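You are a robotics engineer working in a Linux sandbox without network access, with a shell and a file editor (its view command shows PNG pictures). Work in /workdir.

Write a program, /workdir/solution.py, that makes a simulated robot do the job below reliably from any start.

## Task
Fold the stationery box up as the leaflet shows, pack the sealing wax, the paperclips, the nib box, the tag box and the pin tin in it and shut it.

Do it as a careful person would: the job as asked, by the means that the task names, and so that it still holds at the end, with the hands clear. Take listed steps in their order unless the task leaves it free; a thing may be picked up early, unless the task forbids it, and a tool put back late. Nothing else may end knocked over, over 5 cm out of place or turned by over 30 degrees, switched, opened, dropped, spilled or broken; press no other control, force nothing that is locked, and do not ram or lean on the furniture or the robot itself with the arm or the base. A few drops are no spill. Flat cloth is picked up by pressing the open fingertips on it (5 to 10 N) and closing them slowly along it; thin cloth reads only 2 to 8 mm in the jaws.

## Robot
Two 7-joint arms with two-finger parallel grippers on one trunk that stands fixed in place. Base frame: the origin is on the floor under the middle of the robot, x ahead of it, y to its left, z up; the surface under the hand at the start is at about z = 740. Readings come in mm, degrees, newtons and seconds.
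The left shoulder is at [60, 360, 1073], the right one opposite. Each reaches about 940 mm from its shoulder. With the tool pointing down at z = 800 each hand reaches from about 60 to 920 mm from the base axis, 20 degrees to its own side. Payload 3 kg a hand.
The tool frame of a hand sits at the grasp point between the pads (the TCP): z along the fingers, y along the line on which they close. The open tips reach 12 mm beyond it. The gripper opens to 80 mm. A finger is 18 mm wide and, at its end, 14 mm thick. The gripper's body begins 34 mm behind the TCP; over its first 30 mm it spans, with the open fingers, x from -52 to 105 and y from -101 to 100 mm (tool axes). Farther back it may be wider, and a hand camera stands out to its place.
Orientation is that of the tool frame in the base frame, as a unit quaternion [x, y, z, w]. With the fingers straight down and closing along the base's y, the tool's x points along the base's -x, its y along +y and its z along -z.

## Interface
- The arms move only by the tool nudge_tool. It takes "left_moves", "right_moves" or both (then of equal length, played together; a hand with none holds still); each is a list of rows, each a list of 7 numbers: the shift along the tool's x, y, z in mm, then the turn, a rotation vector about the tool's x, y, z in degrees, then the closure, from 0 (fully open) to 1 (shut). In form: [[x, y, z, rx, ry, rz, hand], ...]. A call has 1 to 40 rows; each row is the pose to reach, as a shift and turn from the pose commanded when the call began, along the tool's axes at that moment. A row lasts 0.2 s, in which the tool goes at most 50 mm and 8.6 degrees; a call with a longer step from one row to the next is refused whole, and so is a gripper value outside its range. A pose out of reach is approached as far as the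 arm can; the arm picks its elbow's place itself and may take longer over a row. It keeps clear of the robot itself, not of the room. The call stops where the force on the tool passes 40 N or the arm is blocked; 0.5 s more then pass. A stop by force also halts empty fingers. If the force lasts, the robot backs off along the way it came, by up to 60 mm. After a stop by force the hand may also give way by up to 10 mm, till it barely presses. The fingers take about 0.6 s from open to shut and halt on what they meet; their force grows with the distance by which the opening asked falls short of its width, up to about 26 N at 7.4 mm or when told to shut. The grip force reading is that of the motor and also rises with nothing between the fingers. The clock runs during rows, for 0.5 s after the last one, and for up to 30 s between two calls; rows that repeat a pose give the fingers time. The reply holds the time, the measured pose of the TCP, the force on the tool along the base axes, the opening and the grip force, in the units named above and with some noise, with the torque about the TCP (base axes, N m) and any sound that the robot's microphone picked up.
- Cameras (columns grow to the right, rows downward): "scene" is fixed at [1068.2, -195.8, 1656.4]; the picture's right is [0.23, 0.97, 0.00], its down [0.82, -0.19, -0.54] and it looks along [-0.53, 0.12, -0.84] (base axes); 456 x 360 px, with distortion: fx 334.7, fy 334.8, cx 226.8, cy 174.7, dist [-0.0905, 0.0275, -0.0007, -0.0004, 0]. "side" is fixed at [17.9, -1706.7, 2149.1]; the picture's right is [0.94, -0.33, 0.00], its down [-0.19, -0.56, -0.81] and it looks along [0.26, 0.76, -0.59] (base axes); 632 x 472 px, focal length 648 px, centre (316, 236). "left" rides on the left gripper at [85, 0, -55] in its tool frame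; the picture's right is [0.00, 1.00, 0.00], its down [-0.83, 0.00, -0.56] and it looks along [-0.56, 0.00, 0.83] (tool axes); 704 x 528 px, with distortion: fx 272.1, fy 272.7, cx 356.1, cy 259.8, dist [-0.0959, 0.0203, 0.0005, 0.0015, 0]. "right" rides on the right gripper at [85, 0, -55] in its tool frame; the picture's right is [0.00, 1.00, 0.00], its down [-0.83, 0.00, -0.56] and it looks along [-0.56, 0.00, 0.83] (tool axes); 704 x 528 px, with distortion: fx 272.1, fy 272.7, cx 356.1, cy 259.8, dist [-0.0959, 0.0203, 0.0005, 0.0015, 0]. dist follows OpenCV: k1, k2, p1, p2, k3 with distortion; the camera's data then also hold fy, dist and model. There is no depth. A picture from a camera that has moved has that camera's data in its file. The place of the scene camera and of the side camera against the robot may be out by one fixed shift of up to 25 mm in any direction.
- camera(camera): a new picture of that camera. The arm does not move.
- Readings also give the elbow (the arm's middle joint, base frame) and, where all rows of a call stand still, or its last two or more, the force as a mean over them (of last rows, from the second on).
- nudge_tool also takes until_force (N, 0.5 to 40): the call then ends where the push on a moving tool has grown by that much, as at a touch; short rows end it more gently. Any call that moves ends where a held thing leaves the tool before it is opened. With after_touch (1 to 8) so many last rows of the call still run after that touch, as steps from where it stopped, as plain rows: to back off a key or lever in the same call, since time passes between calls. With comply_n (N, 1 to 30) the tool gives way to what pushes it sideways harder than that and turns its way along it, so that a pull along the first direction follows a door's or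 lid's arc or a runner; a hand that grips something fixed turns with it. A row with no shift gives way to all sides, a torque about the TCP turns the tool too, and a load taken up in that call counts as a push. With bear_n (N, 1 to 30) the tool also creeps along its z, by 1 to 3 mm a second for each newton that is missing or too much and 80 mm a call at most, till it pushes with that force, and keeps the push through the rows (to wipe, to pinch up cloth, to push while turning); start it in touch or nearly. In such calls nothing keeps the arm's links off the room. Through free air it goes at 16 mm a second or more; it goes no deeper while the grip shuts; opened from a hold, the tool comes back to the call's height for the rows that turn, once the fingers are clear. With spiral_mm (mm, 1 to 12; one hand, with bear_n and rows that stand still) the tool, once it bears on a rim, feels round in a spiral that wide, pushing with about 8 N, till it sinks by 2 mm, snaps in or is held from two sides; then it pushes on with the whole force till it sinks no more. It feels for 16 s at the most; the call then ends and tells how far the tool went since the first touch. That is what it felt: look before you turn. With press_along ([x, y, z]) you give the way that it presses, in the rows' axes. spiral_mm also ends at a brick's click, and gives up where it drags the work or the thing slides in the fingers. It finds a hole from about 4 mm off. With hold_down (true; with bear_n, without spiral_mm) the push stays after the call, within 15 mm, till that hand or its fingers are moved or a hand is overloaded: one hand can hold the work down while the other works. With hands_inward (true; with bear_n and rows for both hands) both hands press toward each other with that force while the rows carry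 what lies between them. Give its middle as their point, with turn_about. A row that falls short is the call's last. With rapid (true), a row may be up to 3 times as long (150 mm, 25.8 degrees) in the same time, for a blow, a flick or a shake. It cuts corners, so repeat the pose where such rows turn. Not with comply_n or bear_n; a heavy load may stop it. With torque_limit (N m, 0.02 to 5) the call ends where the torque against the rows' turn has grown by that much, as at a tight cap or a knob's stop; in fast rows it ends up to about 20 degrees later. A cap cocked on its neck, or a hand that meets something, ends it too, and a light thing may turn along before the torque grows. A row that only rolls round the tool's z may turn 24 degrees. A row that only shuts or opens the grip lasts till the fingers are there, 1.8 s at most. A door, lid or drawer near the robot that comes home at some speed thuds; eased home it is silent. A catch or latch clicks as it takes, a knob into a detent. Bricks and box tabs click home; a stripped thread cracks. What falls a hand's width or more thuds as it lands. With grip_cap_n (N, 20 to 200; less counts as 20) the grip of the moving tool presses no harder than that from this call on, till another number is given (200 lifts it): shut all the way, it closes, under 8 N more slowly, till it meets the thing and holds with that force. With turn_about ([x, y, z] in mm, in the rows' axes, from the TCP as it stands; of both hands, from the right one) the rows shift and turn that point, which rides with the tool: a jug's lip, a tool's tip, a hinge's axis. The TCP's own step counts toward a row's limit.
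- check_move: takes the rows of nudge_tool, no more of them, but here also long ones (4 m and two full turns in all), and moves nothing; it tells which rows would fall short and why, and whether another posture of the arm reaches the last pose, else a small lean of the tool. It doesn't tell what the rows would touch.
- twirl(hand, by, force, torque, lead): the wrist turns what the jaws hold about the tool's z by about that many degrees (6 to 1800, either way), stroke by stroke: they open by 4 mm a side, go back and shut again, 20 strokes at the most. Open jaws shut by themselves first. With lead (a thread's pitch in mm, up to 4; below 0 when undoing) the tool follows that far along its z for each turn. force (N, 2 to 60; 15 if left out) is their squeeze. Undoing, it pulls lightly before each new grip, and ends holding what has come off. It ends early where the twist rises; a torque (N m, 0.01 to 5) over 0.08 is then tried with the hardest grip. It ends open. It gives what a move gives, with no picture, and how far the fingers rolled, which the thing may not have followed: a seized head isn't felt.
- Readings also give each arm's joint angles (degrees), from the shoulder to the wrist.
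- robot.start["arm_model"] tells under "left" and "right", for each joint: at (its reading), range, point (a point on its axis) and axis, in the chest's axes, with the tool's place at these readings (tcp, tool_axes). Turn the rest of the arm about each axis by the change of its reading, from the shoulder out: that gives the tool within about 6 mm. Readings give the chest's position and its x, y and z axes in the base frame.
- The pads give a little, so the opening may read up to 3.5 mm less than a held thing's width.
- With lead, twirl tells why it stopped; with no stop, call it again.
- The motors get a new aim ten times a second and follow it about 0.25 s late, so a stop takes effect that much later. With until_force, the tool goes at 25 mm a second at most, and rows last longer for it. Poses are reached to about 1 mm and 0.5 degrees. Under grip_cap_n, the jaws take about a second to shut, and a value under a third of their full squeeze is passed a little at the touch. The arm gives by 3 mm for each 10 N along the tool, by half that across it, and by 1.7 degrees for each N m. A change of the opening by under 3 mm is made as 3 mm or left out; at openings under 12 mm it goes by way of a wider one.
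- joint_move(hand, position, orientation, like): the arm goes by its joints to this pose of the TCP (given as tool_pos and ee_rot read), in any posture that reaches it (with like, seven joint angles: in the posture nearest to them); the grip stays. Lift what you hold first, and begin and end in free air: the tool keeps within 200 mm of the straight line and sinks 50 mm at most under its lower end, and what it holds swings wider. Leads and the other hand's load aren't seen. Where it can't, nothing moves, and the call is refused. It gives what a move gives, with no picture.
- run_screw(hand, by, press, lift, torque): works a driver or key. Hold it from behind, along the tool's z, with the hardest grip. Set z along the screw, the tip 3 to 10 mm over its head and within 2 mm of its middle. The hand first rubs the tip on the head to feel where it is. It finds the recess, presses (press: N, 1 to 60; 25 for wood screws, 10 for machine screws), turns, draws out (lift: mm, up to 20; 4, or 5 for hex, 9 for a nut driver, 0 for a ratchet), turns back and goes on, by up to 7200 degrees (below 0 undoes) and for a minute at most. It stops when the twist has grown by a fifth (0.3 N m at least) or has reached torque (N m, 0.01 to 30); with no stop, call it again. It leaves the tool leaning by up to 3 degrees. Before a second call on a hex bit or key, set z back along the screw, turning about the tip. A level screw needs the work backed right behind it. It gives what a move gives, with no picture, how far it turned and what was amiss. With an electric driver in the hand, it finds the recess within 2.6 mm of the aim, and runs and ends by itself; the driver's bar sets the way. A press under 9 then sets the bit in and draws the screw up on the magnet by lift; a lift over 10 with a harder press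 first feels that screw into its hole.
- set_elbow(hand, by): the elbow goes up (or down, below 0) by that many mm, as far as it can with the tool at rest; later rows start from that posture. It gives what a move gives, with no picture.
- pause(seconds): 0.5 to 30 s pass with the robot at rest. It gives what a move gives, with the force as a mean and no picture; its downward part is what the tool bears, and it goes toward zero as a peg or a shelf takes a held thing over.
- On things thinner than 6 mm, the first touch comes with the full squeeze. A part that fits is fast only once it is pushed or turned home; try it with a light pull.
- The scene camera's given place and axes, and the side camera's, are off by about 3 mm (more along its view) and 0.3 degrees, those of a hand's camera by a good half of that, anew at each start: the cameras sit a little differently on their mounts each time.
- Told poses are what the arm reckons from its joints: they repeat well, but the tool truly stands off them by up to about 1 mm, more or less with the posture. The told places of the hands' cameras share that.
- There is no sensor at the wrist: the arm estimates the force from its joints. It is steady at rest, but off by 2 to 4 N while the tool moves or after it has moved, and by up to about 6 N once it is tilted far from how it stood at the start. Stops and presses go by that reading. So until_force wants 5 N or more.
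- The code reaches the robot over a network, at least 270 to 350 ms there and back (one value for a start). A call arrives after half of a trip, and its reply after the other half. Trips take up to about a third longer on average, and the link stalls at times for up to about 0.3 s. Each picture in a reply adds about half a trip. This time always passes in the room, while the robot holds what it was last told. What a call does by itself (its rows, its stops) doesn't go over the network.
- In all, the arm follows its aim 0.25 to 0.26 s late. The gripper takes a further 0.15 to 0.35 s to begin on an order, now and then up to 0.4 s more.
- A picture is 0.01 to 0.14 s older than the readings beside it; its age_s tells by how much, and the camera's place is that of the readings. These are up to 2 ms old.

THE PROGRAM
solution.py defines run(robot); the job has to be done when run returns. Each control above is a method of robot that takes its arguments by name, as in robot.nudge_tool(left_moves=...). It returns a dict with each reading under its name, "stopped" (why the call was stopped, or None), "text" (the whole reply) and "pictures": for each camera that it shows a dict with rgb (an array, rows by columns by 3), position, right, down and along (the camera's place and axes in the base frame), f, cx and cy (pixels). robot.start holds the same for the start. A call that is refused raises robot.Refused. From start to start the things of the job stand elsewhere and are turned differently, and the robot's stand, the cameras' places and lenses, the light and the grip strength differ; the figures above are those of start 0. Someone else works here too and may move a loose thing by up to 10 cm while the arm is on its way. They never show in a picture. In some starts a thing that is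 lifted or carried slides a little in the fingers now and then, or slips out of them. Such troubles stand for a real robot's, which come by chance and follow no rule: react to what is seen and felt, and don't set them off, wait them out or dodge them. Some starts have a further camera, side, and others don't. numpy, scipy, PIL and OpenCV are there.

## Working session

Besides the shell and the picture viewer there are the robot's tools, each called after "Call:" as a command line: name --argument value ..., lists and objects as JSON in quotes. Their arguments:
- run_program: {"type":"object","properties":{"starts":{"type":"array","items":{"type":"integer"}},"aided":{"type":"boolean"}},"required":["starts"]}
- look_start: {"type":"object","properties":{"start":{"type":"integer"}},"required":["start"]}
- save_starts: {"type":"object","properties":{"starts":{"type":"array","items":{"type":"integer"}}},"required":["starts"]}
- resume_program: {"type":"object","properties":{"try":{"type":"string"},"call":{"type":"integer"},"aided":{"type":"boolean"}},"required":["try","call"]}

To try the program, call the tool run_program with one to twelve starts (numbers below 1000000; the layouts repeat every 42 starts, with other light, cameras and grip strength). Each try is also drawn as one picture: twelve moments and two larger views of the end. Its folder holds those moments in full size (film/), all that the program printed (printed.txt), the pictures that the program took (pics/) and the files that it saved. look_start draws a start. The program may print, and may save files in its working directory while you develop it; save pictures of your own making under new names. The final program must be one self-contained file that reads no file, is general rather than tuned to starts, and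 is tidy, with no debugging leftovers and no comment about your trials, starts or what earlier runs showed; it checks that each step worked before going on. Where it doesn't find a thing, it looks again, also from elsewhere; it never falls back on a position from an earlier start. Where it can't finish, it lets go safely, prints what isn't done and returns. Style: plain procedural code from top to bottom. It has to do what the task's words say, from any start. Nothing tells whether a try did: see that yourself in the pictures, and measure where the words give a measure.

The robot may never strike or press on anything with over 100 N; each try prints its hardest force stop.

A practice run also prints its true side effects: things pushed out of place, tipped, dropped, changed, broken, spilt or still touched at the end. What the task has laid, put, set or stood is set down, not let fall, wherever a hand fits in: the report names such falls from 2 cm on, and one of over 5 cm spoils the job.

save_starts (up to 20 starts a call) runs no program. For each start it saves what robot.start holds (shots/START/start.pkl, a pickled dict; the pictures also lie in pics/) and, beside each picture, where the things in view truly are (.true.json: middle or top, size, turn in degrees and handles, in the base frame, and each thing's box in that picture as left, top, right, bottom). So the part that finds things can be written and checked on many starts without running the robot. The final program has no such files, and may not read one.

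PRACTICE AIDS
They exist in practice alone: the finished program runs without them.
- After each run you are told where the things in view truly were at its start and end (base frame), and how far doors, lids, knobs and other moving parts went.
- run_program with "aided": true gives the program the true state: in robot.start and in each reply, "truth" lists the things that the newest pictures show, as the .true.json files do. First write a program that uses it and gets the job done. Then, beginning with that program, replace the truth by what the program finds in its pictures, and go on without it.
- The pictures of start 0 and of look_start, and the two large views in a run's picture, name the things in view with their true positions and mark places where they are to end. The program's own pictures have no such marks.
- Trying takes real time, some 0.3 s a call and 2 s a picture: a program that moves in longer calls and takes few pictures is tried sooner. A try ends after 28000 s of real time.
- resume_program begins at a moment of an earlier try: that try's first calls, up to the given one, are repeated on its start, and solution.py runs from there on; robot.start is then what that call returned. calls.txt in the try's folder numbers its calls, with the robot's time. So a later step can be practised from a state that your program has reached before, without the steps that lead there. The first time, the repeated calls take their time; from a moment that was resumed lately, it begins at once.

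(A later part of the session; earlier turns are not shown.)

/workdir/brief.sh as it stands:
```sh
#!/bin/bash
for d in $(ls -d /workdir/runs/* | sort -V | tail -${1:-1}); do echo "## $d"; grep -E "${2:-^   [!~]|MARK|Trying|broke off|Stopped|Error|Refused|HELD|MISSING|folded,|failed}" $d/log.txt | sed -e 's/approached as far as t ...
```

```bash
cd /workdir && cat src/50_fold.py
```

```text
# ----------------------------------------------------------------- folding

SETTING_TIME = 5.5
EDGE_HEIGHTS = 0, 0.4, -0.3, 0.8, 0
EDGE_PUSH = 11.5
HEEL, TOE = vec(-9, 0, 12), vec(9, 0, 12)

# A finger's way behind the rising lid: back wall's angle, lid's angle, distance along the lid.
LID_WAY = ((11, 1, 144), (20, 2, 142), (30, 8, 139), (45, 12, 135), (60, 15, 130), (75, 20, 130),
           (88, 24, 135))


def feel_table(end, y):
    """Finds at what height a hand reads the table, as it has to meet the thin edge of the card."""
    hand, axes = hand_at(end), attitude(end, near_side(), 15)
    pose = touching(y * EY, axes, part=corner(axes, -end - UP))
    hover({hand: pose})
    press(hand, pose, 6)
    job.level[hand] = np.clip(measured(hand).position[2] - pose.position[2], -1.5, 1.5)


def on_arc(hinge, out, axes, radius, angle):
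    """The pose with the leading corner of the fingertips on an arc about a hinge.

    The arc starts on the table, but just over it on the near side, where the table's edge may lie.
    """
    cos, sin = cos_sin(angle)
    clearance = 0.5 if out @ near_side() > 0 else -0.3
    height = job.level[hand_at(hinge * EY)] + clearance + job.edge_height
    point = hinge + radius * (cos * out + sin * UP) + height * max(cos, 0) * UP
    return touching(point, axes, part=corner(axes, -out - UP))


def reach_edge(hand, hinge, out, axes, length):
    pose = on_arc(hinge, out, axes, length + 6, 0)
    move(hand, raised(pose, 8), step=20, rest=1)
    sync(hand)
    move(hand, pose, step=3, rest=1)


def lift_edge(hand, hinge, out, axes, length, angle):
    """Pushes a fingertip's corner into the edge of a flat panel and lifts the panel by it."""
    reach_edge(hand, hinge, out, axes, length)
    unloaded, depth = vec(*job.reply[hand + '_force']), 6
    move(hand, on_arc(hinge - depth * out, out, axes, length, 0), step=2, rest=1)
    push = (job.reply[hand + '_force'] - unloaded) @ frame_of(job.box)[1] @ out
    depth += np.clip((EDGE_PUSH - push) / 1.6, 0, 6)
    move(hand, on_arc(hinge - depth * out, out, axes, length, 0), step=2, rest=1)
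    move(hand, *(on_arc(hinge - np.interp(a, (34, 60), (depth, 4.5)) * out, out, axes, length, a)
                 for a in np.linspace(0, angle, angle // 5 + 2)), step=6, rest=1)
    move(hand, on_arc(hinge, out, axes, length + 12, angle), step=10)


def fold_up(panel, hand, hinge, out, axes, length, angle, stance):
    """Bends a flat panel up and over to the angle while the other hand holds the card down."""
    holder = other(hand)
    hover({holder: standing(*stance), hand: on_arc(hinge, out, axes, length + 6, 0)})
    press(holder, standing(*stance), 25)
    job.box.update({held: 0 for held in ('back', 'lid') if held in job.box})
    lift_edge(hand, hinge, out, axes, length, 34)
    look({panel: max(job.box.get(panel, 0), 10)})
    reach_edge(hand, hinge, out, axes, length)
    arc = [on_arc(hinge, out, axes, length - np.interp(a, (60, 110), (6, 8)), a)
           for a in np.linspace(2, angle, angle // 6 + 1)]
    move(hand, arc[0], step=3)
    move(hand, *arc[1:], step=7)
    wait(SETTING_TIME)
    move(hand, *(on_arc(hinge, out, axes, length - 8, a) for a in (130, 110, 90)),
         on_arc(hinge, out, axes, length + 12, 35), step=14)


def fold_side(out):
    if out @ near_side() > 0:
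        lean, stance = 22, (-25 * out + 70 * EY, attitude(-out), 80)
    else:
        lean, stance = 15, (-45 * out + 45 * EY, attitude(EY, EY, 20), 80)
    fold_up(panel_name('side', out), hand_at(-EY), SIDE_X * out - 66 * EY, out,
            attitude(near_side(), -EY, lean), SIDE_LENGTH, 158, stance)
    job.box.update({panel_name(kind, out): -19 for kind in ('front ear', 'back ear')})


def fold_wing(out):
    if out @ near_side() > 0:
        lean, stance = 22, (-20 * out + 116 * EY, attitude(-out), 80)
    else:
        lean, stance = 15, (-50 * out + 155 * EY, attitude(-EY, -EY, 20), 80)
    fold_up(panel_name('wing', out), hand_at(EY), WING_X * out + 254 * EY, out,
            attitude(near_side(), EY, lean), WING_LENGTH, 158, stance)


def fold_flap():
    """Leaves the flap short of square, so that it will press on the front wall and hold the lid."""
    fold_up('flap', hand_at(EY), FLAP_Y * EY, EY, attitude(EY, near_side(), 15), FLAP_LENGTH, 134,
            (155 * EY, attitude(-EY, -EY, 12), 80))


def on_ear(out, end, angle):
    """The pose that pushes on the outer face of an ear standing at that angle."""
    axes = attitude(near_side(), unit(3 * out + 10 * end), 21)
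    up, inward = (turn(np.cross(UP, out), 5) @ way for way in (UP, -out))
    cos, sin = cos_sin(angle)
    radius = np.interp(angle, (0, 89, 90, 140), (48, 44, 26, 30))
    point = (SIDE_X * out + EAR_Y * end + CARD / 2 * UP + 16 * up
             + radius * (sin * inward + cos * end) + CARD / 2 * (sin * end - cos * inward))
    return touching(point, axes, part=corner(axes, UP - end + (-out if angle < 90 else out)))


def fold_ears(kind, end):
    hand, holder = hand_at(end), hand_at(-end)
    stance = -155 * end, attitude(-end, -end, 15), 72
    hover({holder: standing(*stance), hand: on_ear(near_side(), end, -40)})
    press(holder, standing(*stance), 16)
    for out in (near_side(), -near_side()):
        path = [on_ear(out, end, angle) for angle in range(-40, 151, 10)]
        move(hand, above(path[0], 85), path[0])
        move(hand, *path, step=10)
        wait(SETTING_TIME)
        move(hand, *path[-2:8:-2], raised(path[8], 55), step=14)


def on_inner_wall(front, bend, radius):
    """A point on the outer face of the inner wall, which is bent that far from the front wall."""
    def way(angle):
        return turn(-EX, angle) @ -EY

    return (-WALL_Y * EY + CARD / 2 * UP + WALL_LENGTH * way(front)
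            + ROLL_WIDTH * way(front + min(88, bend - 12))
            + radius * way(front + bend) + CARD / 2 * way(front + bend - 90))


def square_sides(hand):
    """Pushes both sides upright again, so that the front wall can roll over their ears."""
    axes = attitude(-EY, -EY, 15)
    for out in (-near_side(), near_side()):
        outside, upright = (touching(x * out + vec(0, -62, 36), axes,
                                     part=corner(axes, -out) * vec(0, 1, 1)) for x in (118, 98))
        move(hand, above(outside, 95), outside)
        move(hand, upright, step=3, rest=3)
        move(hand, outside, above(outside, 95), step=14)


def raise_front_wall():
    """Lifts the inner wall's edge, then pushes the front wall up and the inner wall over the ears."""
    hand, holder = hand_at(-EY), hand_at(EY)
    stance = 50 * EY, attitude(EY, EY, 12), 80
    edge = -131 * EY, -EY, attitude(-EY, near_side(), 16), 52.5
    hover({holder: standing(*stance), hand: on_arc(*edge, 0)})
    press(holder, standing(*stance), 23)
    square_sides(hand)
    move(hand, above(on_arc(*edge, 0), 80))
    lift_edge(hand, *edge, 60)
    look({'roll': 18})
    leaning = attitude(-EY, -EY, 22)
    move(hand, touching(vec(0, -192, 50), leaning, part=HEEL),
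         touching(vec(0, -188, 12), leaning, part=HEEL))
    move(hand, *(touching(on_inner_wall(front, bend, radius), attitude(-EY, -EY, lean),
                          part=HEEL if bend < 100 else TOE)
                 for front, bend, radius, lean in (
                     (0, 25, 34, 22), (5, 42, 31, 22), (20, 48, 31, 22), (45, 48, 31, 22),
                     (70, 50, 32, 22), (82, 55, 33, 22), (84, 70, 36, 22), (84, 85, 40, 20),
                     (84, 96, 44, 15), (84, 110, 27, 10), (84, 125, 27, 10), (84, 140, 27, 10))),
         step=4)
    wait(2)
    axes = attitude(-EY, -EY, 10)
    move(hand, *(touching(on_inner_wall(80, bend, 30), axes, part=TOE) for bend in (130, 100, 60)),
         touching(vec(0, -70, 110), axes), step=10)


def pushing_inner_wall(front, bend, radius, width):
    """The pose with the inner finger on the inner wall and the other outside the front wall."""
    axes = attitude(near_side())
    inner_finger = vec(0, axes[1, 1] * (width / 2 + 14 * (bend <= 92)), 12)
    return touching(on_inner_wall(front, bend, radius), axes, width, inner_finger)


def pushing_front_wall(y, z, lean, width):
    """The pose with the outer finger's pad at that place and the other over the inner wall."""
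    axes = attitude(near_side(), -EY, lean)
    return touching(vec(0, y, z), axes, width, vec(0, -np.sign(axes[1, 1]) * width / 2, 12))


def way_astride():
    """The way that brings the fingers astride the front wall, with the inner wall rolled down.

    An inner wall that has been rolled before is too limp to take the front wall up with it.
    """
    if job.rolled:
        return [pushing_front_wall(*place) for place in (
            (-125, 28, 28, 80), (-106, 33, 28, 80), (-96, 39, 28, 80), (-86, 42, 28, 80),
            (-86, 42, 28, 46), (-86, 42, 0, 41), (-86, 31, 0, 38))]
    return [pushing_inner_wall(*place) for place in (
        (52, 60, 43, 60), (55, 85, 43, 60), (70, 88, 43, 60), (88, 92, 44, 60), (88, 110, 33, 55),
        (88, 130, 35, 45))]


def lock_inner_wall():
    """Straddles the front wall, squeezes the inner wall down and rocks it till its tabs click."""
    hand, holder = hand_at(-EY), hand_at(EY)
    stance = 105 * EY, attitude(EY, EY, 15), 30
    start, *way = way_astride()
    hover({holder: standing(*stance), hand: above(start, 125)})
    press(holder, standing(*stance), 12)
    move(hand, start, step=15)
    try:
        for pose in (*way, pushing_inner_wall(88, 150, 38, 32)):
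            squeeze(hand, pose, step=5, rest=1)
        job.rolled = True
        squeeze(hand, pushing_front_wall(-83, 16, 0, 22), step=3)
        squeeze(hand, pushing_front_wall(-75, 16, 0, 0), step=2, rest=8)
        for leans in ((10, -4), (12, -5), (14, -6), (16, -6), (16, -6)):
            for lean in leans:
                squeeze(hand, pushing_front_wall(-76, 16, lean, 0), step=1, rest=3)
            if job.clicks >= 2:
                return
        raise Trouble('the tabs did not click')
    finally:
        set_width(hand, 28 if job.clicks else 80)
        if not job.clicks:
            move(hand, pushing_front_wall(-108, max(in_box(job.aim[hand].position)[2], 30), 0, 80),
                 step=5)


def on_lid(back, lid, radius, inside=-CARD / 2):
    """A point that far along the lid and that far inside it, with its hinges at these angles."""
    return (WALL_Y * EY + CARD / 2 * UP + turn(EX, back) @ (WALL_LENGTH * EY)
            + turn(EX, back + lid) @ vec(0, radius, inside))


def behind_lid(back, lid, radius):
    return touching(on_lid(back, lid, radius), attitude(EY, EY, 22), part=HEEL)


def on_side_wall(lean, tilt=0, width=24):
    """The pose for holding the near side, with the box tipped that far over its front edge."""
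    grip = turn(EX, tilt) @ vec(0, WALL_Y - 46, 33) - WALL_Y * EY
    return touching(SIDE_X * near_side() + grip, attitude(-EY, -EY, lean + tilt), width)


def pinch(hand, pose):
    move(hand, raised(pose, 35), step=30)
    move(hand, pose, step=8)
    if not 1.5 < set_width(hand, 0) < 6:
        raise Trouble('the fingers missed the card')


def raise_back_wall(overhang):
    """Tips the box forward so that a finger gets under the lid's end, and brings the lid up.

    A flat flap lengthens the lid by an overhang, and the lid's own crease then gives more.
    """
    hand, holder = hand_at(EY), hand_at(-EY)
    outside, under, *way = (behind_lid(back, lid * (1 + overhang / LID_LENGTH), radius + overhang)
                            for back, lid, radius in ((6, 0, 168), (6, 0, 145), *LID_WAY))
    hover({holder: on_side_wall(22), hand: above(outside, over_the_box())})
    pinch(holder, on_side_wall(22))
    end = on_lid(job.box.get('back', 0), job.box.get('lid', 0), LID_LENGTH + overhang)
    tilt = np.clip(np.degrees((52 - end[2]) / (WALL_Y + end[1])), 0, 8)
    move(hand, outside)
    move(holder, on_side_wall(22, tilt, 0), step=1.5)
    move(hand, under, step=8)
    move_both({holder: [on_side_wall(22, 0, 0)], hand: way[:1]}, step=2)
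    move(hand, *way, step=8, rest=3)
    move(hand, *way[:0:-1], step=14)
    set_width(holder, 24)


def astride_back_wall(lean):
    """The pose with one finger on the floor of the box and the other over the lid."""
    axes = attitude(-near_side(), -EY, lean)
    return touching(vec(0, 62, CARD), axes, 80, corner(axes, -EY, 80) * vec(0, 1, 1))


def press_lid_back():
    hand = hand_at(-EY)
    hover({hand: astride_back_wall(30)})
    move(hand, *(raised(astride_back_wall(lean), 4) for lean in (30, 20, 10)), step=15)
    press(hand, astride_back_wall(0), 23)
    wait(2 * SETTING_TIME)


def rest_lid_on_table():
    """Leans the lid back till it stays down: wings and flap need the table to be creased against."""
    for _ in range(4):
        make_room(room_for_folding(job.box))
        attempt(press_lid_back)
        look_from_home({'back': 20, 'lid': 5})
        if job.box['back'] + job.box['lid'] < 18:
            return
    raise Trouble('the lid does not rest on the table')


def fold(action, angles, *arguments):
    """Repeats a folding step till it runs to its end and the cameras find its panels at the angles.

    Each time the fingertip meets the card's edge at another height. Card cannot stay much beyond
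    these angles, though a panel that is seen edge on may look so.
    """
    for height in EDGE_HEIGHTS:
        job.edge_height = height
        make_room(room_for_folding(job.box))
        smooth = attempt(action, *arguments)
        look_from_home(angles)
        job.box.update({panel: min(job.box[panel], angle + 4) for panel, angle in angles.items()})
        wrong = [panel for panel, angle in angles.items() if job.box[panel] < angle - 12]
        if smooth and not wrong:
            return
    if wrong:
        raise Trouble(f"the {wrong[0].rstrip('+-')} panel does not stay folded")


def fold_box():
    far_then_near = -near_side(), near_side()
    for end, y in ((-EY, -195), (EY, 335)):
        fold(feel_table, {}, end, y)
    for out in far_then_near:
        fold(fold_side, {panel_name('side', out): 88}, out)
    for kind, end in (('front ear', -EY), ('back ear', EY)):
        fold(fold_ears, {kind + '+': 88, kind + '-': 88}, kind, end)
    fold(raise_front_wall, {'front': 51, 'roll': 55, 'inner': 17})
    fold(lock_inner_wall, {'front': 90, 'roll': 80, 'inner': 99})
    if not job.clicks:
        raise Trouble('the tabs do not click home')
    raised_lid, resting_lid = {'back': 40, 'lid': 8}, {'back': 2, 'lid': 3}
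    fold(raise_back_wall, raised_lid, FLAP_LENGTH)
    rest_lid_on_table()
    for out in far_then_near:
        fold(fold_wing, {panel_name('wing', out): 91, **resting_lid}, out)
    fold(fold_flap, {'flap': 78, **resting_lid})
    fold(raise_back_wall, raised_lid, 0)
```

```bash
cd /workdir && ./brief.sh 12
```

```text
## /workdir/runs/113_start329
29:down 50:down 71:down 84:place 95:place 105:place 115:place 126:place 135:fold 144:fold 167:fold 190:fold 207:fold 224:fold 253:fold 
   ! 271 ['heard: click, click']
276:fold 
   ! 288 ['left hand out of reach, : row 13 (row 13: the arm would meet the other arm; short by 8.0 mm and 0.0 degrees)']
A step broke off: out of reach.
295:fold 
   ! 299 ["stopped in row 3 (right hand): the force on the tool changed by as much as was asked
   ~ 300 sealing wax free [672.0 -333.0 9.0 0.0] was [650.0 -345.0 9.0 0.0]
306:down 
   ! 319 ["stopped in row 3 (right hand): the force on the tool changed by as much as was asked
327:down 348:down 369:down 
   ! 383 ['left hand out of reach, : row 11 (row 11: the arm would meet the other arm; short by 9.0 mm and 0.0 degrees)']
A step broke off: out of reach.
391:fold 410:down 431:down 452:down 473:down 494:down 
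   ! 505 ['stopped in row 5 (right hand): the held thing left the tool
A step broke off: stopped in row 5 (right hand): the held thing left the tool
512:down 533:down 554:down 575:down 
   ! 586 ['stopped in row 4 (right hand): the held thing left the tool
A step broke off: stopped in row 4 (right hand): the held thing left the tool
593:down 614:down 636:down 657:down 678:down 699:down 720:down 
Stopped, because there is no room to fold the box. Not done: folding the box, packing it, shutting it.

## /workdir/runs/113_start335
29:down 50:down 71:down 84:place 94:place 104:place 114:place 124:place 135:place 144:fold 153:fold 176:fold 200:fold 219:down 
   ~ 232 paperclips free [743.0 -291.0 10.0 0.0] was [746.0 -290.0 10.0 0.0]
238:fold 255:fold 285:fold 
   ! 298 ['stopped in row 1 (right hand): the held thing left the tool
   ! 306 ['heard: click, click']
311:fold 329:fold 340:rest_ 364:fold 388:fold 412:fold 430:fold 449:down 468:down 
   ~ 477 nib box held [-0.1 -0.4 11.0 0.0] was [-0.3 0.1 6.8 0.0]
   ! 479 ["stopped in row 3 (left hand): the force on the tool changed by as much as was asked
487:down 506:down 525:down 529:shut_ 
The box is folded, packed and shut.

## /workdir/runs/113_start336
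29:down 50:down 62:place 72:place 82:place 92:place 101:fold 110:fold 134:fold 158:fold 175:fold 192:fold 221:fold 
   ! 241 ['heard: click, click']
246:fold 
   ! 258 ['left hand out of reach, : row 12 (row 12: the arm would meet the other arm; short by 8.0 mm and 0.0 degrees)']
A step broke off: out of reach.
265:fold 284:down 305:down 
   ! 319 ['left hand out of reach, : row 11 (row 11: the arm would meet the other arm; short by 8.0 mm and 0.0 degrees)']
A step broke off: out of reach.
327:fold 346:down 367:down 
   ~ 383 sealing wax free [767.0 -452.0 9.0 0.0] was [720.0 -529.0 9.0 0.0]
388:down 409:down 
   ! 423 ['left hand out of reach, : row 11 (row 11: the arm would meet the other arm; short by 6.0 mm and 0.0 degrees)']
A step broke off: out of reach.
430:fold 449:down 470:down 491:down 512:down 533:down 554:down 575:down 597:down 618:down 639:down 660:down 681:down 702:down 723:down 744:down 766:down 
Stopped, because there is no room to fold the box. Not done: folding the box, packing it, shutting it.

## /workdir/runs/113_start338
29:down 50:down 62:place 72:place 83:place 93:place 103:place 113:place 122:fold 131:fold 154:fold 178:fold 195:fold 212:fold 241:fold 
   ! 259 ['heard: click, click']
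264:fold 282:fold 293:rest_ 317:fold 341:fold 365:fold 383:fold 402:down 421:down 
   ~ 430 nib box held [1.3 0.3 11.7 0.0] was [1.5 -1.3 6.9 0.0]
   ! 432 ["stopped in row 3 (left hand): the force on the tool changed by as much as was asked
440:down 459:down 478:down 484:shut_ 
   ~ 503 tag box free [616.0 64.0 12.0 0.0] was [615.0 61.0 12.0 0.0]
The box is folded, packed and shut.

## /workdir/runs/113_start342
29:down 50:down 63:place 73:place 84:place 94:place 103:fold 
   ~ 107 pin tin free [619.0 -303.0 10.0 0.0] was [705.0 -330.0 10.0 0.0]
112:fold 131:down 156:fold 180:fold 197:fold 214:fold 244:fold 
   ! 263 ['heard: click, click']
268:fold 286:fold 298:rest_ 321:fold 345:fold 369:fold 387:fold 406:down 425:down 444:down 463:down 482:down 488:shut_ 
The box is folded, packed and shut.

## /workdir/runs/113_start344
29:down 50:down 71:down 83:place 93:place 103:fold 112:fold 135:fold 158:fold 175:fold 192:fold 222:fold 
   ! 240 ['heard: click, click']
245:fold 263:fold 274:rest_ 297:fold 320:fold 343:fold 361:fold 380:down 399:down 418:down 437:down 456:down 461:shut_ 
The box is folded, packed and shut.

## /workdir/runs/113_start349
29:down 50:down 63:place 73:place 83:place 92:fold 101:fold 125:fold 149:fold 167:fold 184:fold 214:fold 
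   ! 232 ['heard: click, click']
237:fold 255:fold 267:rest_ 291:fold 315:fold 339:fold 357:fold 376:down 395:down 
   ~ 404 paperclips held [-0.9 0.2 10.2 2.0] was [-1.0 -0.0 7.6 0.0]
414:down 433:down 452:down 471:down 475:shut_ 
The box is folded, packed and shut.

## /workdir/runs/113_start353
29:down 41:place 60:down 72:place 83:place 93:place 103:place 112:fold 121:fold 144:fold 168:fold 185:fold 202:fold 232:fold 
   ! 245 ['stopped in row 1 (right hand): the held thing left the tool
   ! 251 ['heard: click, click']
256:fold 274:fold 286:rest_ 310:fold 334:fold 358:fold 376:fold 395:down 
   ~ 398 paperclips free [577.0 -382.0 10.0 0.0] was [605.0 -430.0 10.0 0.0]
A step broke off: the paperclips has moved.
405:down 424:down 443:down 462:down 481:down 500:down 
   ! 516 ['right hand out of reach, : row 4 (row 4: joint 1 at its end (1 is at the shoulder); short by 32.0 mm and 0.0 degrees)']
Stopped, because out of reach. Not done: packing it, shutting it.

## /workdir/runs/113_start358
29:down 50:down 
   ~ 61 nib box held [0.1 0.4 13.9 0.0] was [0.2 -0.1 7.0 0.0]
   ! 63 ["stopped in row 3 (left hand): the force on the tool changed by as much as was asked
71:down 83:place 93:place 103:place 113:place 132:down 143:fold 152:fold 176:fold 
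   ! 194 ['right hand out of reach, : row 15 (row 15: the arm would meet the other arm; short by 5.0 mm and 0.0 degrees)']
A step broke off: out of reach.
199:fold 223:fold 240:fold 257:fold 287:fold 
   ! 305 ['heard: click, click']
310:fold 328:fold 340:rest_ 364:fold 388:fold 412:fold 430:fold 449:down 468:down 
   ~ 471 nib box free [816.0 354.0 9.0 0.0] was [740.0 340.0 9.0 0.0]
A step broke off: the nib box has moved.
478:down 497:down 
   ~ 506 tag box held [-0.1 0.5 10.3 0.0] was [-0.3 -0.2 6.7 0.0]
516:down 535:down 540:shut_ 
The box is folded, packed and shut.

## /workdir/runs/113_start362
29:down 50:down 62:place 73:place 83:place 93:place 102:fold 111:fold 135:fold 159:fold 177:fold 194:fold 224:fold 
   ! 242 ['heard: click, click']
247:fold 265:fold 277:rest_ 301:fold 325:fold 349:fold 367:fold 386:down 405:down 424:down 443:down 462:down 467:shut_ 
The box is folded, packed and shut.

## /workdir/runs/113_start372
29:down 50:down 63:place 73:place 83:place 94:place 113:down 124:fold 133:fold 157:fold 181:fold 198:fold 215:fold 245:fold 
   ! 263 ['heard: click, click']
268:fold 286:fold 298:rest_ 322:fold 346:fold 370:fold 388:fold 407:down 426:down 
   ~ 436 nib box held [0.3 0.1 11.2 1.0] was [1.1 -0.2 7.2 0.0]
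445:down 
   ~ 454 tag box held [-0.3 0.2 11.4 0.0] was [-1.6 -0.4 7.1 0.0]
464:down 483:down 487:shut_ 
The box is folded, packed and shut.

## /workdir/runs/113_start376
29:down 50:down 
   ~ 57 pin tin free [878.0 -136.0 10.0 0.0] was [898.0 -131.0 10.0 0.0]
   ~ 58 pin tin free [875.0 -137.0 10.0 0.0] was [878.0 -136.0 10.0 0.0]
63:down 84:down 97:place 107:place 118:place 128:place 139:place 149:place 158:fold 167:fold 191:fold 215:fold 232:fold 250:fold 280:fold 
   ! 298 ['heard: click, click']
303:fold 321:fold 339:fold 357:fold 377:fold 395:fold 
Stopped, because the back panel does not stay folded. Not done: folding the box, packing it, shutting it.
```

```bash
cd /workdir && cat src/60_pack.py src/90_run.py src/30_motion.py
```

```text
# ---------------------------------------------------- packing and shutting

# In the order of packing: the thing's axis along which it is gripped, how far beyond the middle
# of the box it goes, and its y in the front row and in the back row.
PLACES = {
    'sealing wax': (1, -38, (0, 4)),
    'paperclips': (0, -34, (-41, 45)),
    'nib box': (0, -36, (-43, 47)),
    'tag box': (1, 48, (-9, 11)),
    'pin tin': (1, 43, (-38, 42)),
}


def toward_lid(name):
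    return in_box(frame_of(job.things[name])[0])[1]


def packing_plan():
    """The place for each thing. Things from behind the lid go in the front row."""
    rows = {}
    for pair in (('tag box', 'pin tin'), ('nib box', 'paperclips')):
        rows.update(zip(sorted(pair, key=toward_lid), (1, 0)))
    rows['sealing wax'] = rows['nib box']
    return {name: -x * near_side() + ys[rows[name]] * EY + (CARD + THINGS[name][2] / 2) * UP
            for name, (_, x, ys) in PLACES.items()}


def can_pack(hand, name):
    grip = best_grip(hand, name, PLACES[name][:1])
    return is_level(name) and grip.room > job.least_room and grip.pose.axes[2, 2] < -0.999


def pack(hand, name, place):
    """Brings the thing in over the hand's own end of the box and sets it down on the floor."""
    own_end = EY if hand == hand_at(EY) else -EY
    camera = near_side() if name in ('sealing wax', 'tag box') else own_end
    axes = frame_of(job.box)[1] @ attitude(camera)
    obstacles = obstacles_to(name)
    pick(hand, name, PLACES[name][:1])
    start = job.aim[hand]
    load = (solids_of(name, job.things[name])[0] - start.position) @ start.axes @ axes.T
    positions = [in_base(job.box, place + vec(x, y, 0)) - load.mean(axis=0)
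                 for x, y in product((0, -2, 2), (0, -2, 2, -4, 4))]
    end = Pose(max(positions, key=lambda at: min(room_between([at + load], obstacles), 3.5)), axes, 0)
    if abs(in_box(start.position)[:2]).max() > SIDE_X:
        gate = end._replace(position=in_base(job.box, place * EX + 145 * own_end))
        height = passing_height(start.position, gate.position)
        carry(hand, above(start, height), above(gate, height), above(end, 84))
    else:
        height = 50 if start.axes[:, 0] @ axes[:, 0] > 0.9 else 95
        carry(hand, above(start, height), above(end, height))
    if lower(hand, end) > 15:
        raise Trouble(f'the {name} does not go down into its place')
    check_load(hand)
    let_go(hand)
    job.packed.add(name)


def is_packed(name, place):
    """Whether the thing was set down and lies at its place, clear of where wings and flap go."""
    corners = in_box(solids_of(name, job.things[name])[0])
    return (name in job.packed and is_level(name) and abs(corners.mean(axis=0) - place).max() < 7.5
            and abs(corners[:, 0]).max() < 89 and corners[:, 1].min() > -68)


def pack_things():
    plan = packing_plan()
    for _ in range(24):
        left = [name for name, place in plan.items() if not is_packed(name, place)]
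        if not left:
            return
        inside = [name for name in left if abs(toward_lid(name)) < WALL_Y]
        name = max(inside, key=lambda name: job.things[name]['z']) if inside else left[0]
        hand = hand_at((toward_lid(name) - WALL_Y) * EY)
        handle(hand, name, room_for_folding(job.box), plan[name])
    raise Trouble(f'the {left[0]} is not in its place in the box')


def on_flap(lid, flap, radius):
    """The pose that pushes on the flap's outer face while the back wall stands upright."""
    point = on_lid(90, lid, LID_LENGTH, 0) + turn(EX, 90 + lid + flap) @ vec(0, radius, -CARD / 2)
    return touching(point, attitude(-EY, -EY, 28), part=HEEL)


def shut_lid():
    """One hand brings the lid over and presses it shut; the other tucks the flap in."""
    hand, helper = hand_at(EY), hand_at(-EY)
    hover({helper: on_side_wall(30), hand: behind_lid(14, 1, 160)})
    pinch(helper, on_side_wall(30))
    move(hand, behind_lid(*LID_WAY[1]))
    move(hand, *(behind_lid(*place) for place in LID_WAY[2:]), behind_lid(90, 40, 135), step=9)
    set_width(helper, 24)
    waiting = touching(vec(0, -150, 85), attitude(-EY, -EY, 28))
    clear = job.aim[helper].position - 35 * job.aim[helper].axes[:, 2]
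    move(helper, job.aim[helper]._replace(position=clear), waiting, step=20)
    move(hand, behind_lid(90, 55, 125), behind_lid(90, 65, 108), behind_lid(90, 71, 95), step=5)
    look({'back': 90, 'lid': 70})
    move_both({hand: [behind_lid(90, 71, 95)], helper: [on_flap(71, 55, 28)]}, step=12)
    move(helper, on_flap(71, 90, 24), on_flap(71, 110, 24), step=3)
    unloaded = job.reply[hand + '_force'][2]
    move_both({hand: [behind_lid(90, lid, 95) for lid in range(72, 80)],
               helper: [on_flap(lid, 181 - lid, 24) for lid in range(72, 80)]}, step=4, rest=1)
    if job.reply[hand + '_force'][2] - unloaded > 12:
        raise Trouble('the flap or a wing has landed on a wall')
    move(helper, touching(vec(0, -100, 66), attitude(-EY, -EY, 28)), step=5)
    move_both({hand: [behind_lid(90, lid, 95) for lid in (84, 88, 91, 94.5)]}, step=2.5)
    wait(SETTING_TIME)
    move(hand, raised(job.aim[hand], 20), step=4)


def shut_box():
    look_from_home()
    for _ in range(4):
        attempt(shut_lid)
        job.box.update(back=60, lid=30)
        go_home()
        wait(3)
        look({'back': 88, 'lid': 90})
        if job.box['back'] + job.box['lid'] > 172:
            return
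    raise Trouble('the lid does not stay shut')


# ------------------------------------------------------------------ the job

def begin(robot):
    job.robot, job.reply = robot, robot.start
    job.aim = {hand: measured(hand) for hand in SIDE_OF}
    job.table_tint, job.mount, job.things, job.packed = {}, {}, {}, set()
    job.clicks, job.rolled, job.least_room = 0, False, -CARD_GIVES
    job.box, job.level = dict.fromkeys(BOX_STEPS, 0), dict.fromkeys(SIDE_OF, 0)
    move_both({hand: [job.aim[hand]] for hand in SIDE_OF}, grip_cap_n=GRIP_FORCE)


def run(robot):
    begin(robot)
    stages = {'finding the things': find_everything, 'placing the blank': place_blank,
              'folding the box': fold_box, 'packing it': pack_things, 'shutting it': shut_box}
    try:
        for what, stage in list(stages.items()):
            stage()
            del stages[what]
        print('The box is folded, packed and shut.')
    except (Trouble, robot.Refused) as trouble:
        print(f"Stopped, because {trouble}. Not done: {', '.join(stages)}.")
        with suppress(Trouble, robot.Refused):
            go_home()

# ------------------------------------------------------------------ motion

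TIP = vec(0, 0, 12)
GRIP_FORCE = 25
HOME_POSTURE = vec(5, -4, 10, 133, 0, 51, 15)


def attitude(camera, toward=EX, lean=0):
    """Tool axes with the fingers down and the camera on one side, the hand leaning over."""
    return turn(np.cross(UP, toward), lean) @ np.column_stack([camera, np.cross(camera, UP), -UP])


def corner(axes, direction, width=0):
    """The corner of the fingertips that lies farthest in a direction."""
    corners = [vec(x, y * (14 + width / 2), 12) for x in (-9, 9) for y in (-1, 1)]
    return max(corners, key=lambda point: direction @ axes @ point)


def touching(point, axes, width=0, part=TIP):
    """The pose that puts a part of the fingers at a point of the box frame."""
    origin, box_axes = frame_of(job.box)
    return Pose(origin + box_axes @ (point - axes @ part), box_axes @ axes, width)


def standing(point, axes, width):
    """The pose that stands the fingertips on the flat card around a point."""
    lowest = (axes @ (corner(axes, -UP, width) - TIP))[2]
    return touching(point + (CARD - lowest) * UP, axes, width)


def raised(pose, by):
    return pose._replace(position=pose.position + by * UP)


def above(pose, height):
    return raised(pose, max(0, TABLE + height - pose.position[2]))


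def hand_at(end):
    """The hand on whose side an end of the box lies."""
    return 'left' if (frame_of(job.box)[1] @ end)[1] > 0 else 'right'


def near_side():
    return -EX * np.sign(frame_of(job.box)[1][0, 0])


def measured(hand):
    return Pose(vec(*job.reply[hand + '_tool_pos']),
                Rotation.from_quat(job.reply[hand + '_ee_rot']).as_matrix(),
                job.reply[hand + '_grip_width'])


def sync(*hands):
    """Takes the measured poses as the commanded ones; the hands must be free of load."""
    for hand in hands:
        job.aim[hand] = measured(hand)._replace(width=job.aim[hand].width)


def poses_along(hand, path, step):
    """Poses about a step apart along the path. Quick moves ease into each of its poses.

    In a half turn the camera goes round the outside, as the wrist cannot turn it inward.
    """
    poses, start = [], job.aim[hand]
    for end in path:
        way = end.position - start.position
        twist = Rotation.from_matrix(end.axes @ start.axes.T).as_rotvec(degrees=True)
        halfway = turn(twist, 0.5) @ start.axes
        if np.linalg.norm(twist) > 120 and SIDE_OF[hand] * halfway[1, 0] < -0.5:
            twist -= 360 * unit(twist)
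        count = int(max(np.linalg.norm(way) / step, np.linalg.norm(twist) / min(step, 8))) + 1
        paces = [1] * count
        if step >= 15 and np.linalg.norm(way) > 5:
            paces[-1:] = 0.55, 0.27, 0.13, 0.05
        poses += [Pose(start.position + part * way, turn(twist, part) @ start.axes, end.width)
                  for part in np.cumsum(paces) / count]
        start = end
    return poses


def row_to(pose, start):
    shift = start.axes.T @ (pose.position - start.position)
    twist = Rotation.from_matrix(start.axes.T @ pose.axes).as_rotvec(degrees=True)
    return [float(value) for value in (*shift, *twist, max(1 - pose.width / 80, 0))]


def move_both(paths, step=44, rest=0, **options):
    """Moves the hands along their paths; returns whether a touch that was felt for ended it."""
    tracks = {hand: poses_along(hand, path, step) for hand, path in paths.items()}
    count = max(map(len, tracks.values())) + rest
    for first in range(0, count, 40):
        part = {hand: (poses + count * poses[-1:])[first:min(first + 40, count)]
                for hand, poses in tracks.items()}
        rows = {hand + '_moves': [row_to(pose, job.aim[hand]) for pose in poses]
                for hand, poses in part.items()}
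        try:
            job.reply = job.robot.nudge_tool(**rows, **options)
        except job.robot.Refused as refusal:
            raise Trouble(refusal) from None
        job.aim.update({hand: poses[-1] for hand, poses in part.items()})
        job.clicks += job.reply['text'].count('click')
        why = job.reply['stopped'] or ('out of reach' if 'out of reach' in job.reply['text'] else '')
        if why:
            sync(*SIDE_OF)
            if 'as much as was asked' in why:
                return True
            wait(1)
            raise (Slip if 'left the tool' in why else Trouble)(why)
    return False


def move(hand, *path, **options):
    return move_both({hand: path}, **options)


def squeeze(hand, pose, **options):
    """Moves a hand that has card in its fingers while the other hand holds the box down.

    Card that gives way ends the move and the other hand's push, so both are taken up again.
    """
    holding = job.aim[other(hand)]
    for _ in range(4):
        try:
            return move(hand, pose, **options)
        except Slip:
            move(other(hand), holding, step=1.5)
    raise Trouble('the fingers keep losing their hold')


def set_width(hand, width):
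    """Opens or shuts the fingers, going on if springy card ends the call early."""
    for _ in range(3):
        try:
            move(hand, job.aim[hand]._replace(width=width), rest=3)
            return measured(hand).width
        except Trouble:
            continue
    raise Trouble('the fingers are blocked')


def wait(seconds):
    job.reply = job.robot.pause(seconds=seconds)
    job.clicks += job.reply['text'].count('click')


def attempt(action, *arguments):
    """Does a step and tells whether it ran to its end."""
    try:
        action(*arguments)
    except Trouble as trouble:
        print(f'A step broke off: {trouble}.')
        return False
    return True


def press(hand, pose, force):
    """Sets the fingertips down gently and leaves them pressing with about that force."""
    move(hand, raised(pose, 4), step=30, rest=1)
    sync(hand)
    unloaded, depth = job.reply[hand + '_force'][2], force / 2.5
    for _ in range(3):
        move(hand, raised(pose, -depth), step=1.5, rest=1)
        missing = force - (job.reply[hand + '_force'][2] - unloaded)
        if abs(missing) < 3:
            break
        depth += np.clip(missing / 2.4, -4, 4)
    if abs(measured(hand).position[2] - pose.position[2]) > 4:
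        raise Trouble('the fingers did not land on the card')


def lower(hand, pose):
    """Comes down to the pose, feeling for what is in the way; tells how far it stayed over it."""
    move(hand, raised(pose, 5), step=5, until_force=11)
    move(hand, pose, step=2, until_force=11)
    return job.aim[hand].position[2] - pose.position[2]


def let_go(hand):
    set_width(hand, measured(hand).width + 7)
    move(hand, raised(job.aim[hand], 30), step=8)


def release(hand):
    """Lets go of the card, or sets a thing down on what lies under it, if the hand holds either."""
    if job.aim[hand].width == 0 and measured(hand).width > 1.5:
        if measured(hand).width > 14:
            lower(hand, raised(job.aim[hand], TABLE + 16 - job.aim[hand].position[2]))
        let_go(hand)


def other(hand):
    return 'left' if hand == 'right' else 'right'


def home_of(hand, clear_of=None):
    """A pose from which the camera overlooks the work, out of the way of the other hand's pose."""
    side = SIDE_OF[hand]
    out = max(230, side * clear_of.position[1] + 350) if clear_of else 230
    return Pose(vec(540, side * out, TABLE + 265), attitude(-EX), 80)


def over_the_box():
    return np.vstack(solids_of('box', job.box))[:, 2].max() - TABLE + 35


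def passing_height(start, end):
    """A height at which the fingers, and a thing in them, pass over the box on this way."""
    corners = np.vstack(solids_of('box', job.box))
    gaps = np.linalg.norm((corners[:, None] - np.linspace(start, end, 20))[..., :2], axis=2)
    return corners[gaps.min(axis=1) < 125, 2].max(initial=TABLE + 20) - TABLE + 35


def go_home():
    """Empties the hands and lifts them clear to their homes; a hand far out comes in last."""
    for hand in SIDE_OF:
        release(hand)
    for rise in (max(130, over_the_box()), 230, 265):
        high = {hand: above(job.aim[hand], rise) for hand in SIDE_OF}
        try:
            move_both({hand: [pose] if abs(pose.position[1]) > 300 else [pose, home_of(hand)]
                       for hand, pose in high.items()})
            move_both({hand: [home_of(hand)] for hand in SIDE_OF})
            break
        except Trouble:
            continue
    else:
        raise Trouble('the hands cannot get clear')
    for hand in SIDE_OF:
        if np.abs(job.reply[hand + '_joint angles'] - HOME_POSTURE).max() > 25:
            job.reply = job.robot.joint_move(
                hand=hand, position=home_of(hand).position.tolist(), like=HOME_POSTURE.tolist(),
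                orientation=Rotation.from_matrix(home_of(hand).axes).as_quat().tolist())
    sync(*SIDE_OF)


def hover(poses):
    """Brings the hands over their poses and makes sure that the box is still under them."""
    move_both({hand: [above(pose, 100)] for hand, pose in poses.items()})
    sync(*poses)
    before = frame_of(job.box)[0]
    look()
    if np.linalg.norm(frame_of(job.box)[0] - before) > 15:
        raise Trouble('the box has moved')

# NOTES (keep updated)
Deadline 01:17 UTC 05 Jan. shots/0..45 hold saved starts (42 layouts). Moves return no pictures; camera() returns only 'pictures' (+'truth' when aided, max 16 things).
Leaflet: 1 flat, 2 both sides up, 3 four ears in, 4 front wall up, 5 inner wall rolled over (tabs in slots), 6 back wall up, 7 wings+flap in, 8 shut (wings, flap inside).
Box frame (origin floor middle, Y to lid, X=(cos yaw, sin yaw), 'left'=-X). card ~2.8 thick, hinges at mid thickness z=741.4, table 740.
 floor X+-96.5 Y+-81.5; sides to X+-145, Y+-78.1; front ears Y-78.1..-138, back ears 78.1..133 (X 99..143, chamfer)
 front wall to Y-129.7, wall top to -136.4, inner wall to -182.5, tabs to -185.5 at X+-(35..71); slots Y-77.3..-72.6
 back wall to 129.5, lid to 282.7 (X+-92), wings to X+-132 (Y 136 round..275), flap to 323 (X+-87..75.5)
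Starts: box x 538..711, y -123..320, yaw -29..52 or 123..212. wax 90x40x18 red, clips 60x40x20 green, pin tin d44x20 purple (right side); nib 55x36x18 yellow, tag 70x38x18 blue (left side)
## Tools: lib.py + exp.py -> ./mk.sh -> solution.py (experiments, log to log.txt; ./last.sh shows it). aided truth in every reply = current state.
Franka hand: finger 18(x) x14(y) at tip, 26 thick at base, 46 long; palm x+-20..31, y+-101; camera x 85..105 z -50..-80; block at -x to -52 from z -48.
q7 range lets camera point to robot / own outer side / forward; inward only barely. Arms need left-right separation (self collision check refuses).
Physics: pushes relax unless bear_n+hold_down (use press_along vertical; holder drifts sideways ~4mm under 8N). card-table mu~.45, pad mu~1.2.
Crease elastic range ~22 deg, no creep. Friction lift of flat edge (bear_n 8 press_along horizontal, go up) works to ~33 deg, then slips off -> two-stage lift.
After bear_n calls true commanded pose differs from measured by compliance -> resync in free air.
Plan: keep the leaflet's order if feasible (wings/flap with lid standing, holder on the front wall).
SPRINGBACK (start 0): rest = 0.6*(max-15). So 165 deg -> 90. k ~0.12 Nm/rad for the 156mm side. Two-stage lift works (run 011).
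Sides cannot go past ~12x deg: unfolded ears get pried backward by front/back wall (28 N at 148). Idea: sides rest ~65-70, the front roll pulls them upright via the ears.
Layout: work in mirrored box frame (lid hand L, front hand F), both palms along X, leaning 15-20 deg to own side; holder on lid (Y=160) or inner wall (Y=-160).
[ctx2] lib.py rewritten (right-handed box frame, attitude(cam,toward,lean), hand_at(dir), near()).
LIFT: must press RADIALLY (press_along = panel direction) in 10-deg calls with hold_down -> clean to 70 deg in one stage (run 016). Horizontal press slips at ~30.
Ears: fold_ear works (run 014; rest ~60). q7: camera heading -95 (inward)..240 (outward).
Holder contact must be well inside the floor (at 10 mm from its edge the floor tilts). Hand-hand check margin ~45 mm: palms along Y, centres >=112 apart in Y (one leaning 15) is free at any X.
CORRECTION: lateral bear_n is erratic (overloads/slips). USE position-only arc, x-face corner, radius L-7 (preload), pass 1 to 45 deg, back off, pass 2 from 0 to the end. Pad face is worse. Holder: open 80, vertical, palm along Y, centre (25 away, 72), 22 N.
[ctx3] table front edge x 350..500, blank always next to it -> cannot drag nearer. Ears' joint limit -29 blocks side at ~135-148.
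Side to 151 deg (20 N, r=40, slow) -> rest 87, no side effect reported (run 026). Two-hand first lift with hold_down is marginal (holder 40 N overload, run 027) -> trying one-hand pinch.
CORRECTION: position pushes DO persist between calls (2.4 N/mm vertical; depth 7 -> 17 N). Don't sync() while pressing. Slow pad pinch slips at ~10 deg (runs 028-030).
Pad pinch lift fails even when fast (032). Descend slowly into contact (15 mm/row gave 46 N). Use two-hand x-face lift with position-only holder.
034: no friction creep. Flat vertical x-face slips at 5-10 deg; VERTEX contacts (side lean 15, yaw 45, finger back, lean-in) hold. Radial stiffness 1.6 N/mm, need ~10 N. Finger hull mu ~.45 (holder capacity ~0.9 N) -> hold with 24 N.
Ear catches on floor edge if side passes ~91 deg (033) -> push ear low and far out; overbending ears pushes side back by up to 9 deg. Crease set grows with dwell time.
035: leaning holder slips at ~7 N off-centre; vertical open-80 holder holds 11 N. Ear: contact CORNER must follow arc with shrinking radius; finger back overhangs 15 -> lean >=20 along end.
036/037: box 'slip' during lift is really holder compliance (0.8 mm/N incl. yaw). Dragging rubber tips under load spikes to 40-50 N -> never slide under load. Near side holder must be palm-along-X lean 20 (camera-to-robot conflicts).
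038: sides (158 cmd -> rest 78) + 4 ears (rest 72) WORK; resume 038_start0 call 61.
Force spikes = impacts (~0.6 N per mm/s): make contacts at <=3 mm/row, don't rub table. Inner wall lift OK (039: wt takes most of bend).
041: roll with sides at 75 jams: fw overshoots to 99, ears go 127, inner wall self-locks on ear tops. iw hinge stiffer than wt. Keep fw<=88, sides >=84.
[ctx4] dwell>=5s gives rest=0.6*max.
```

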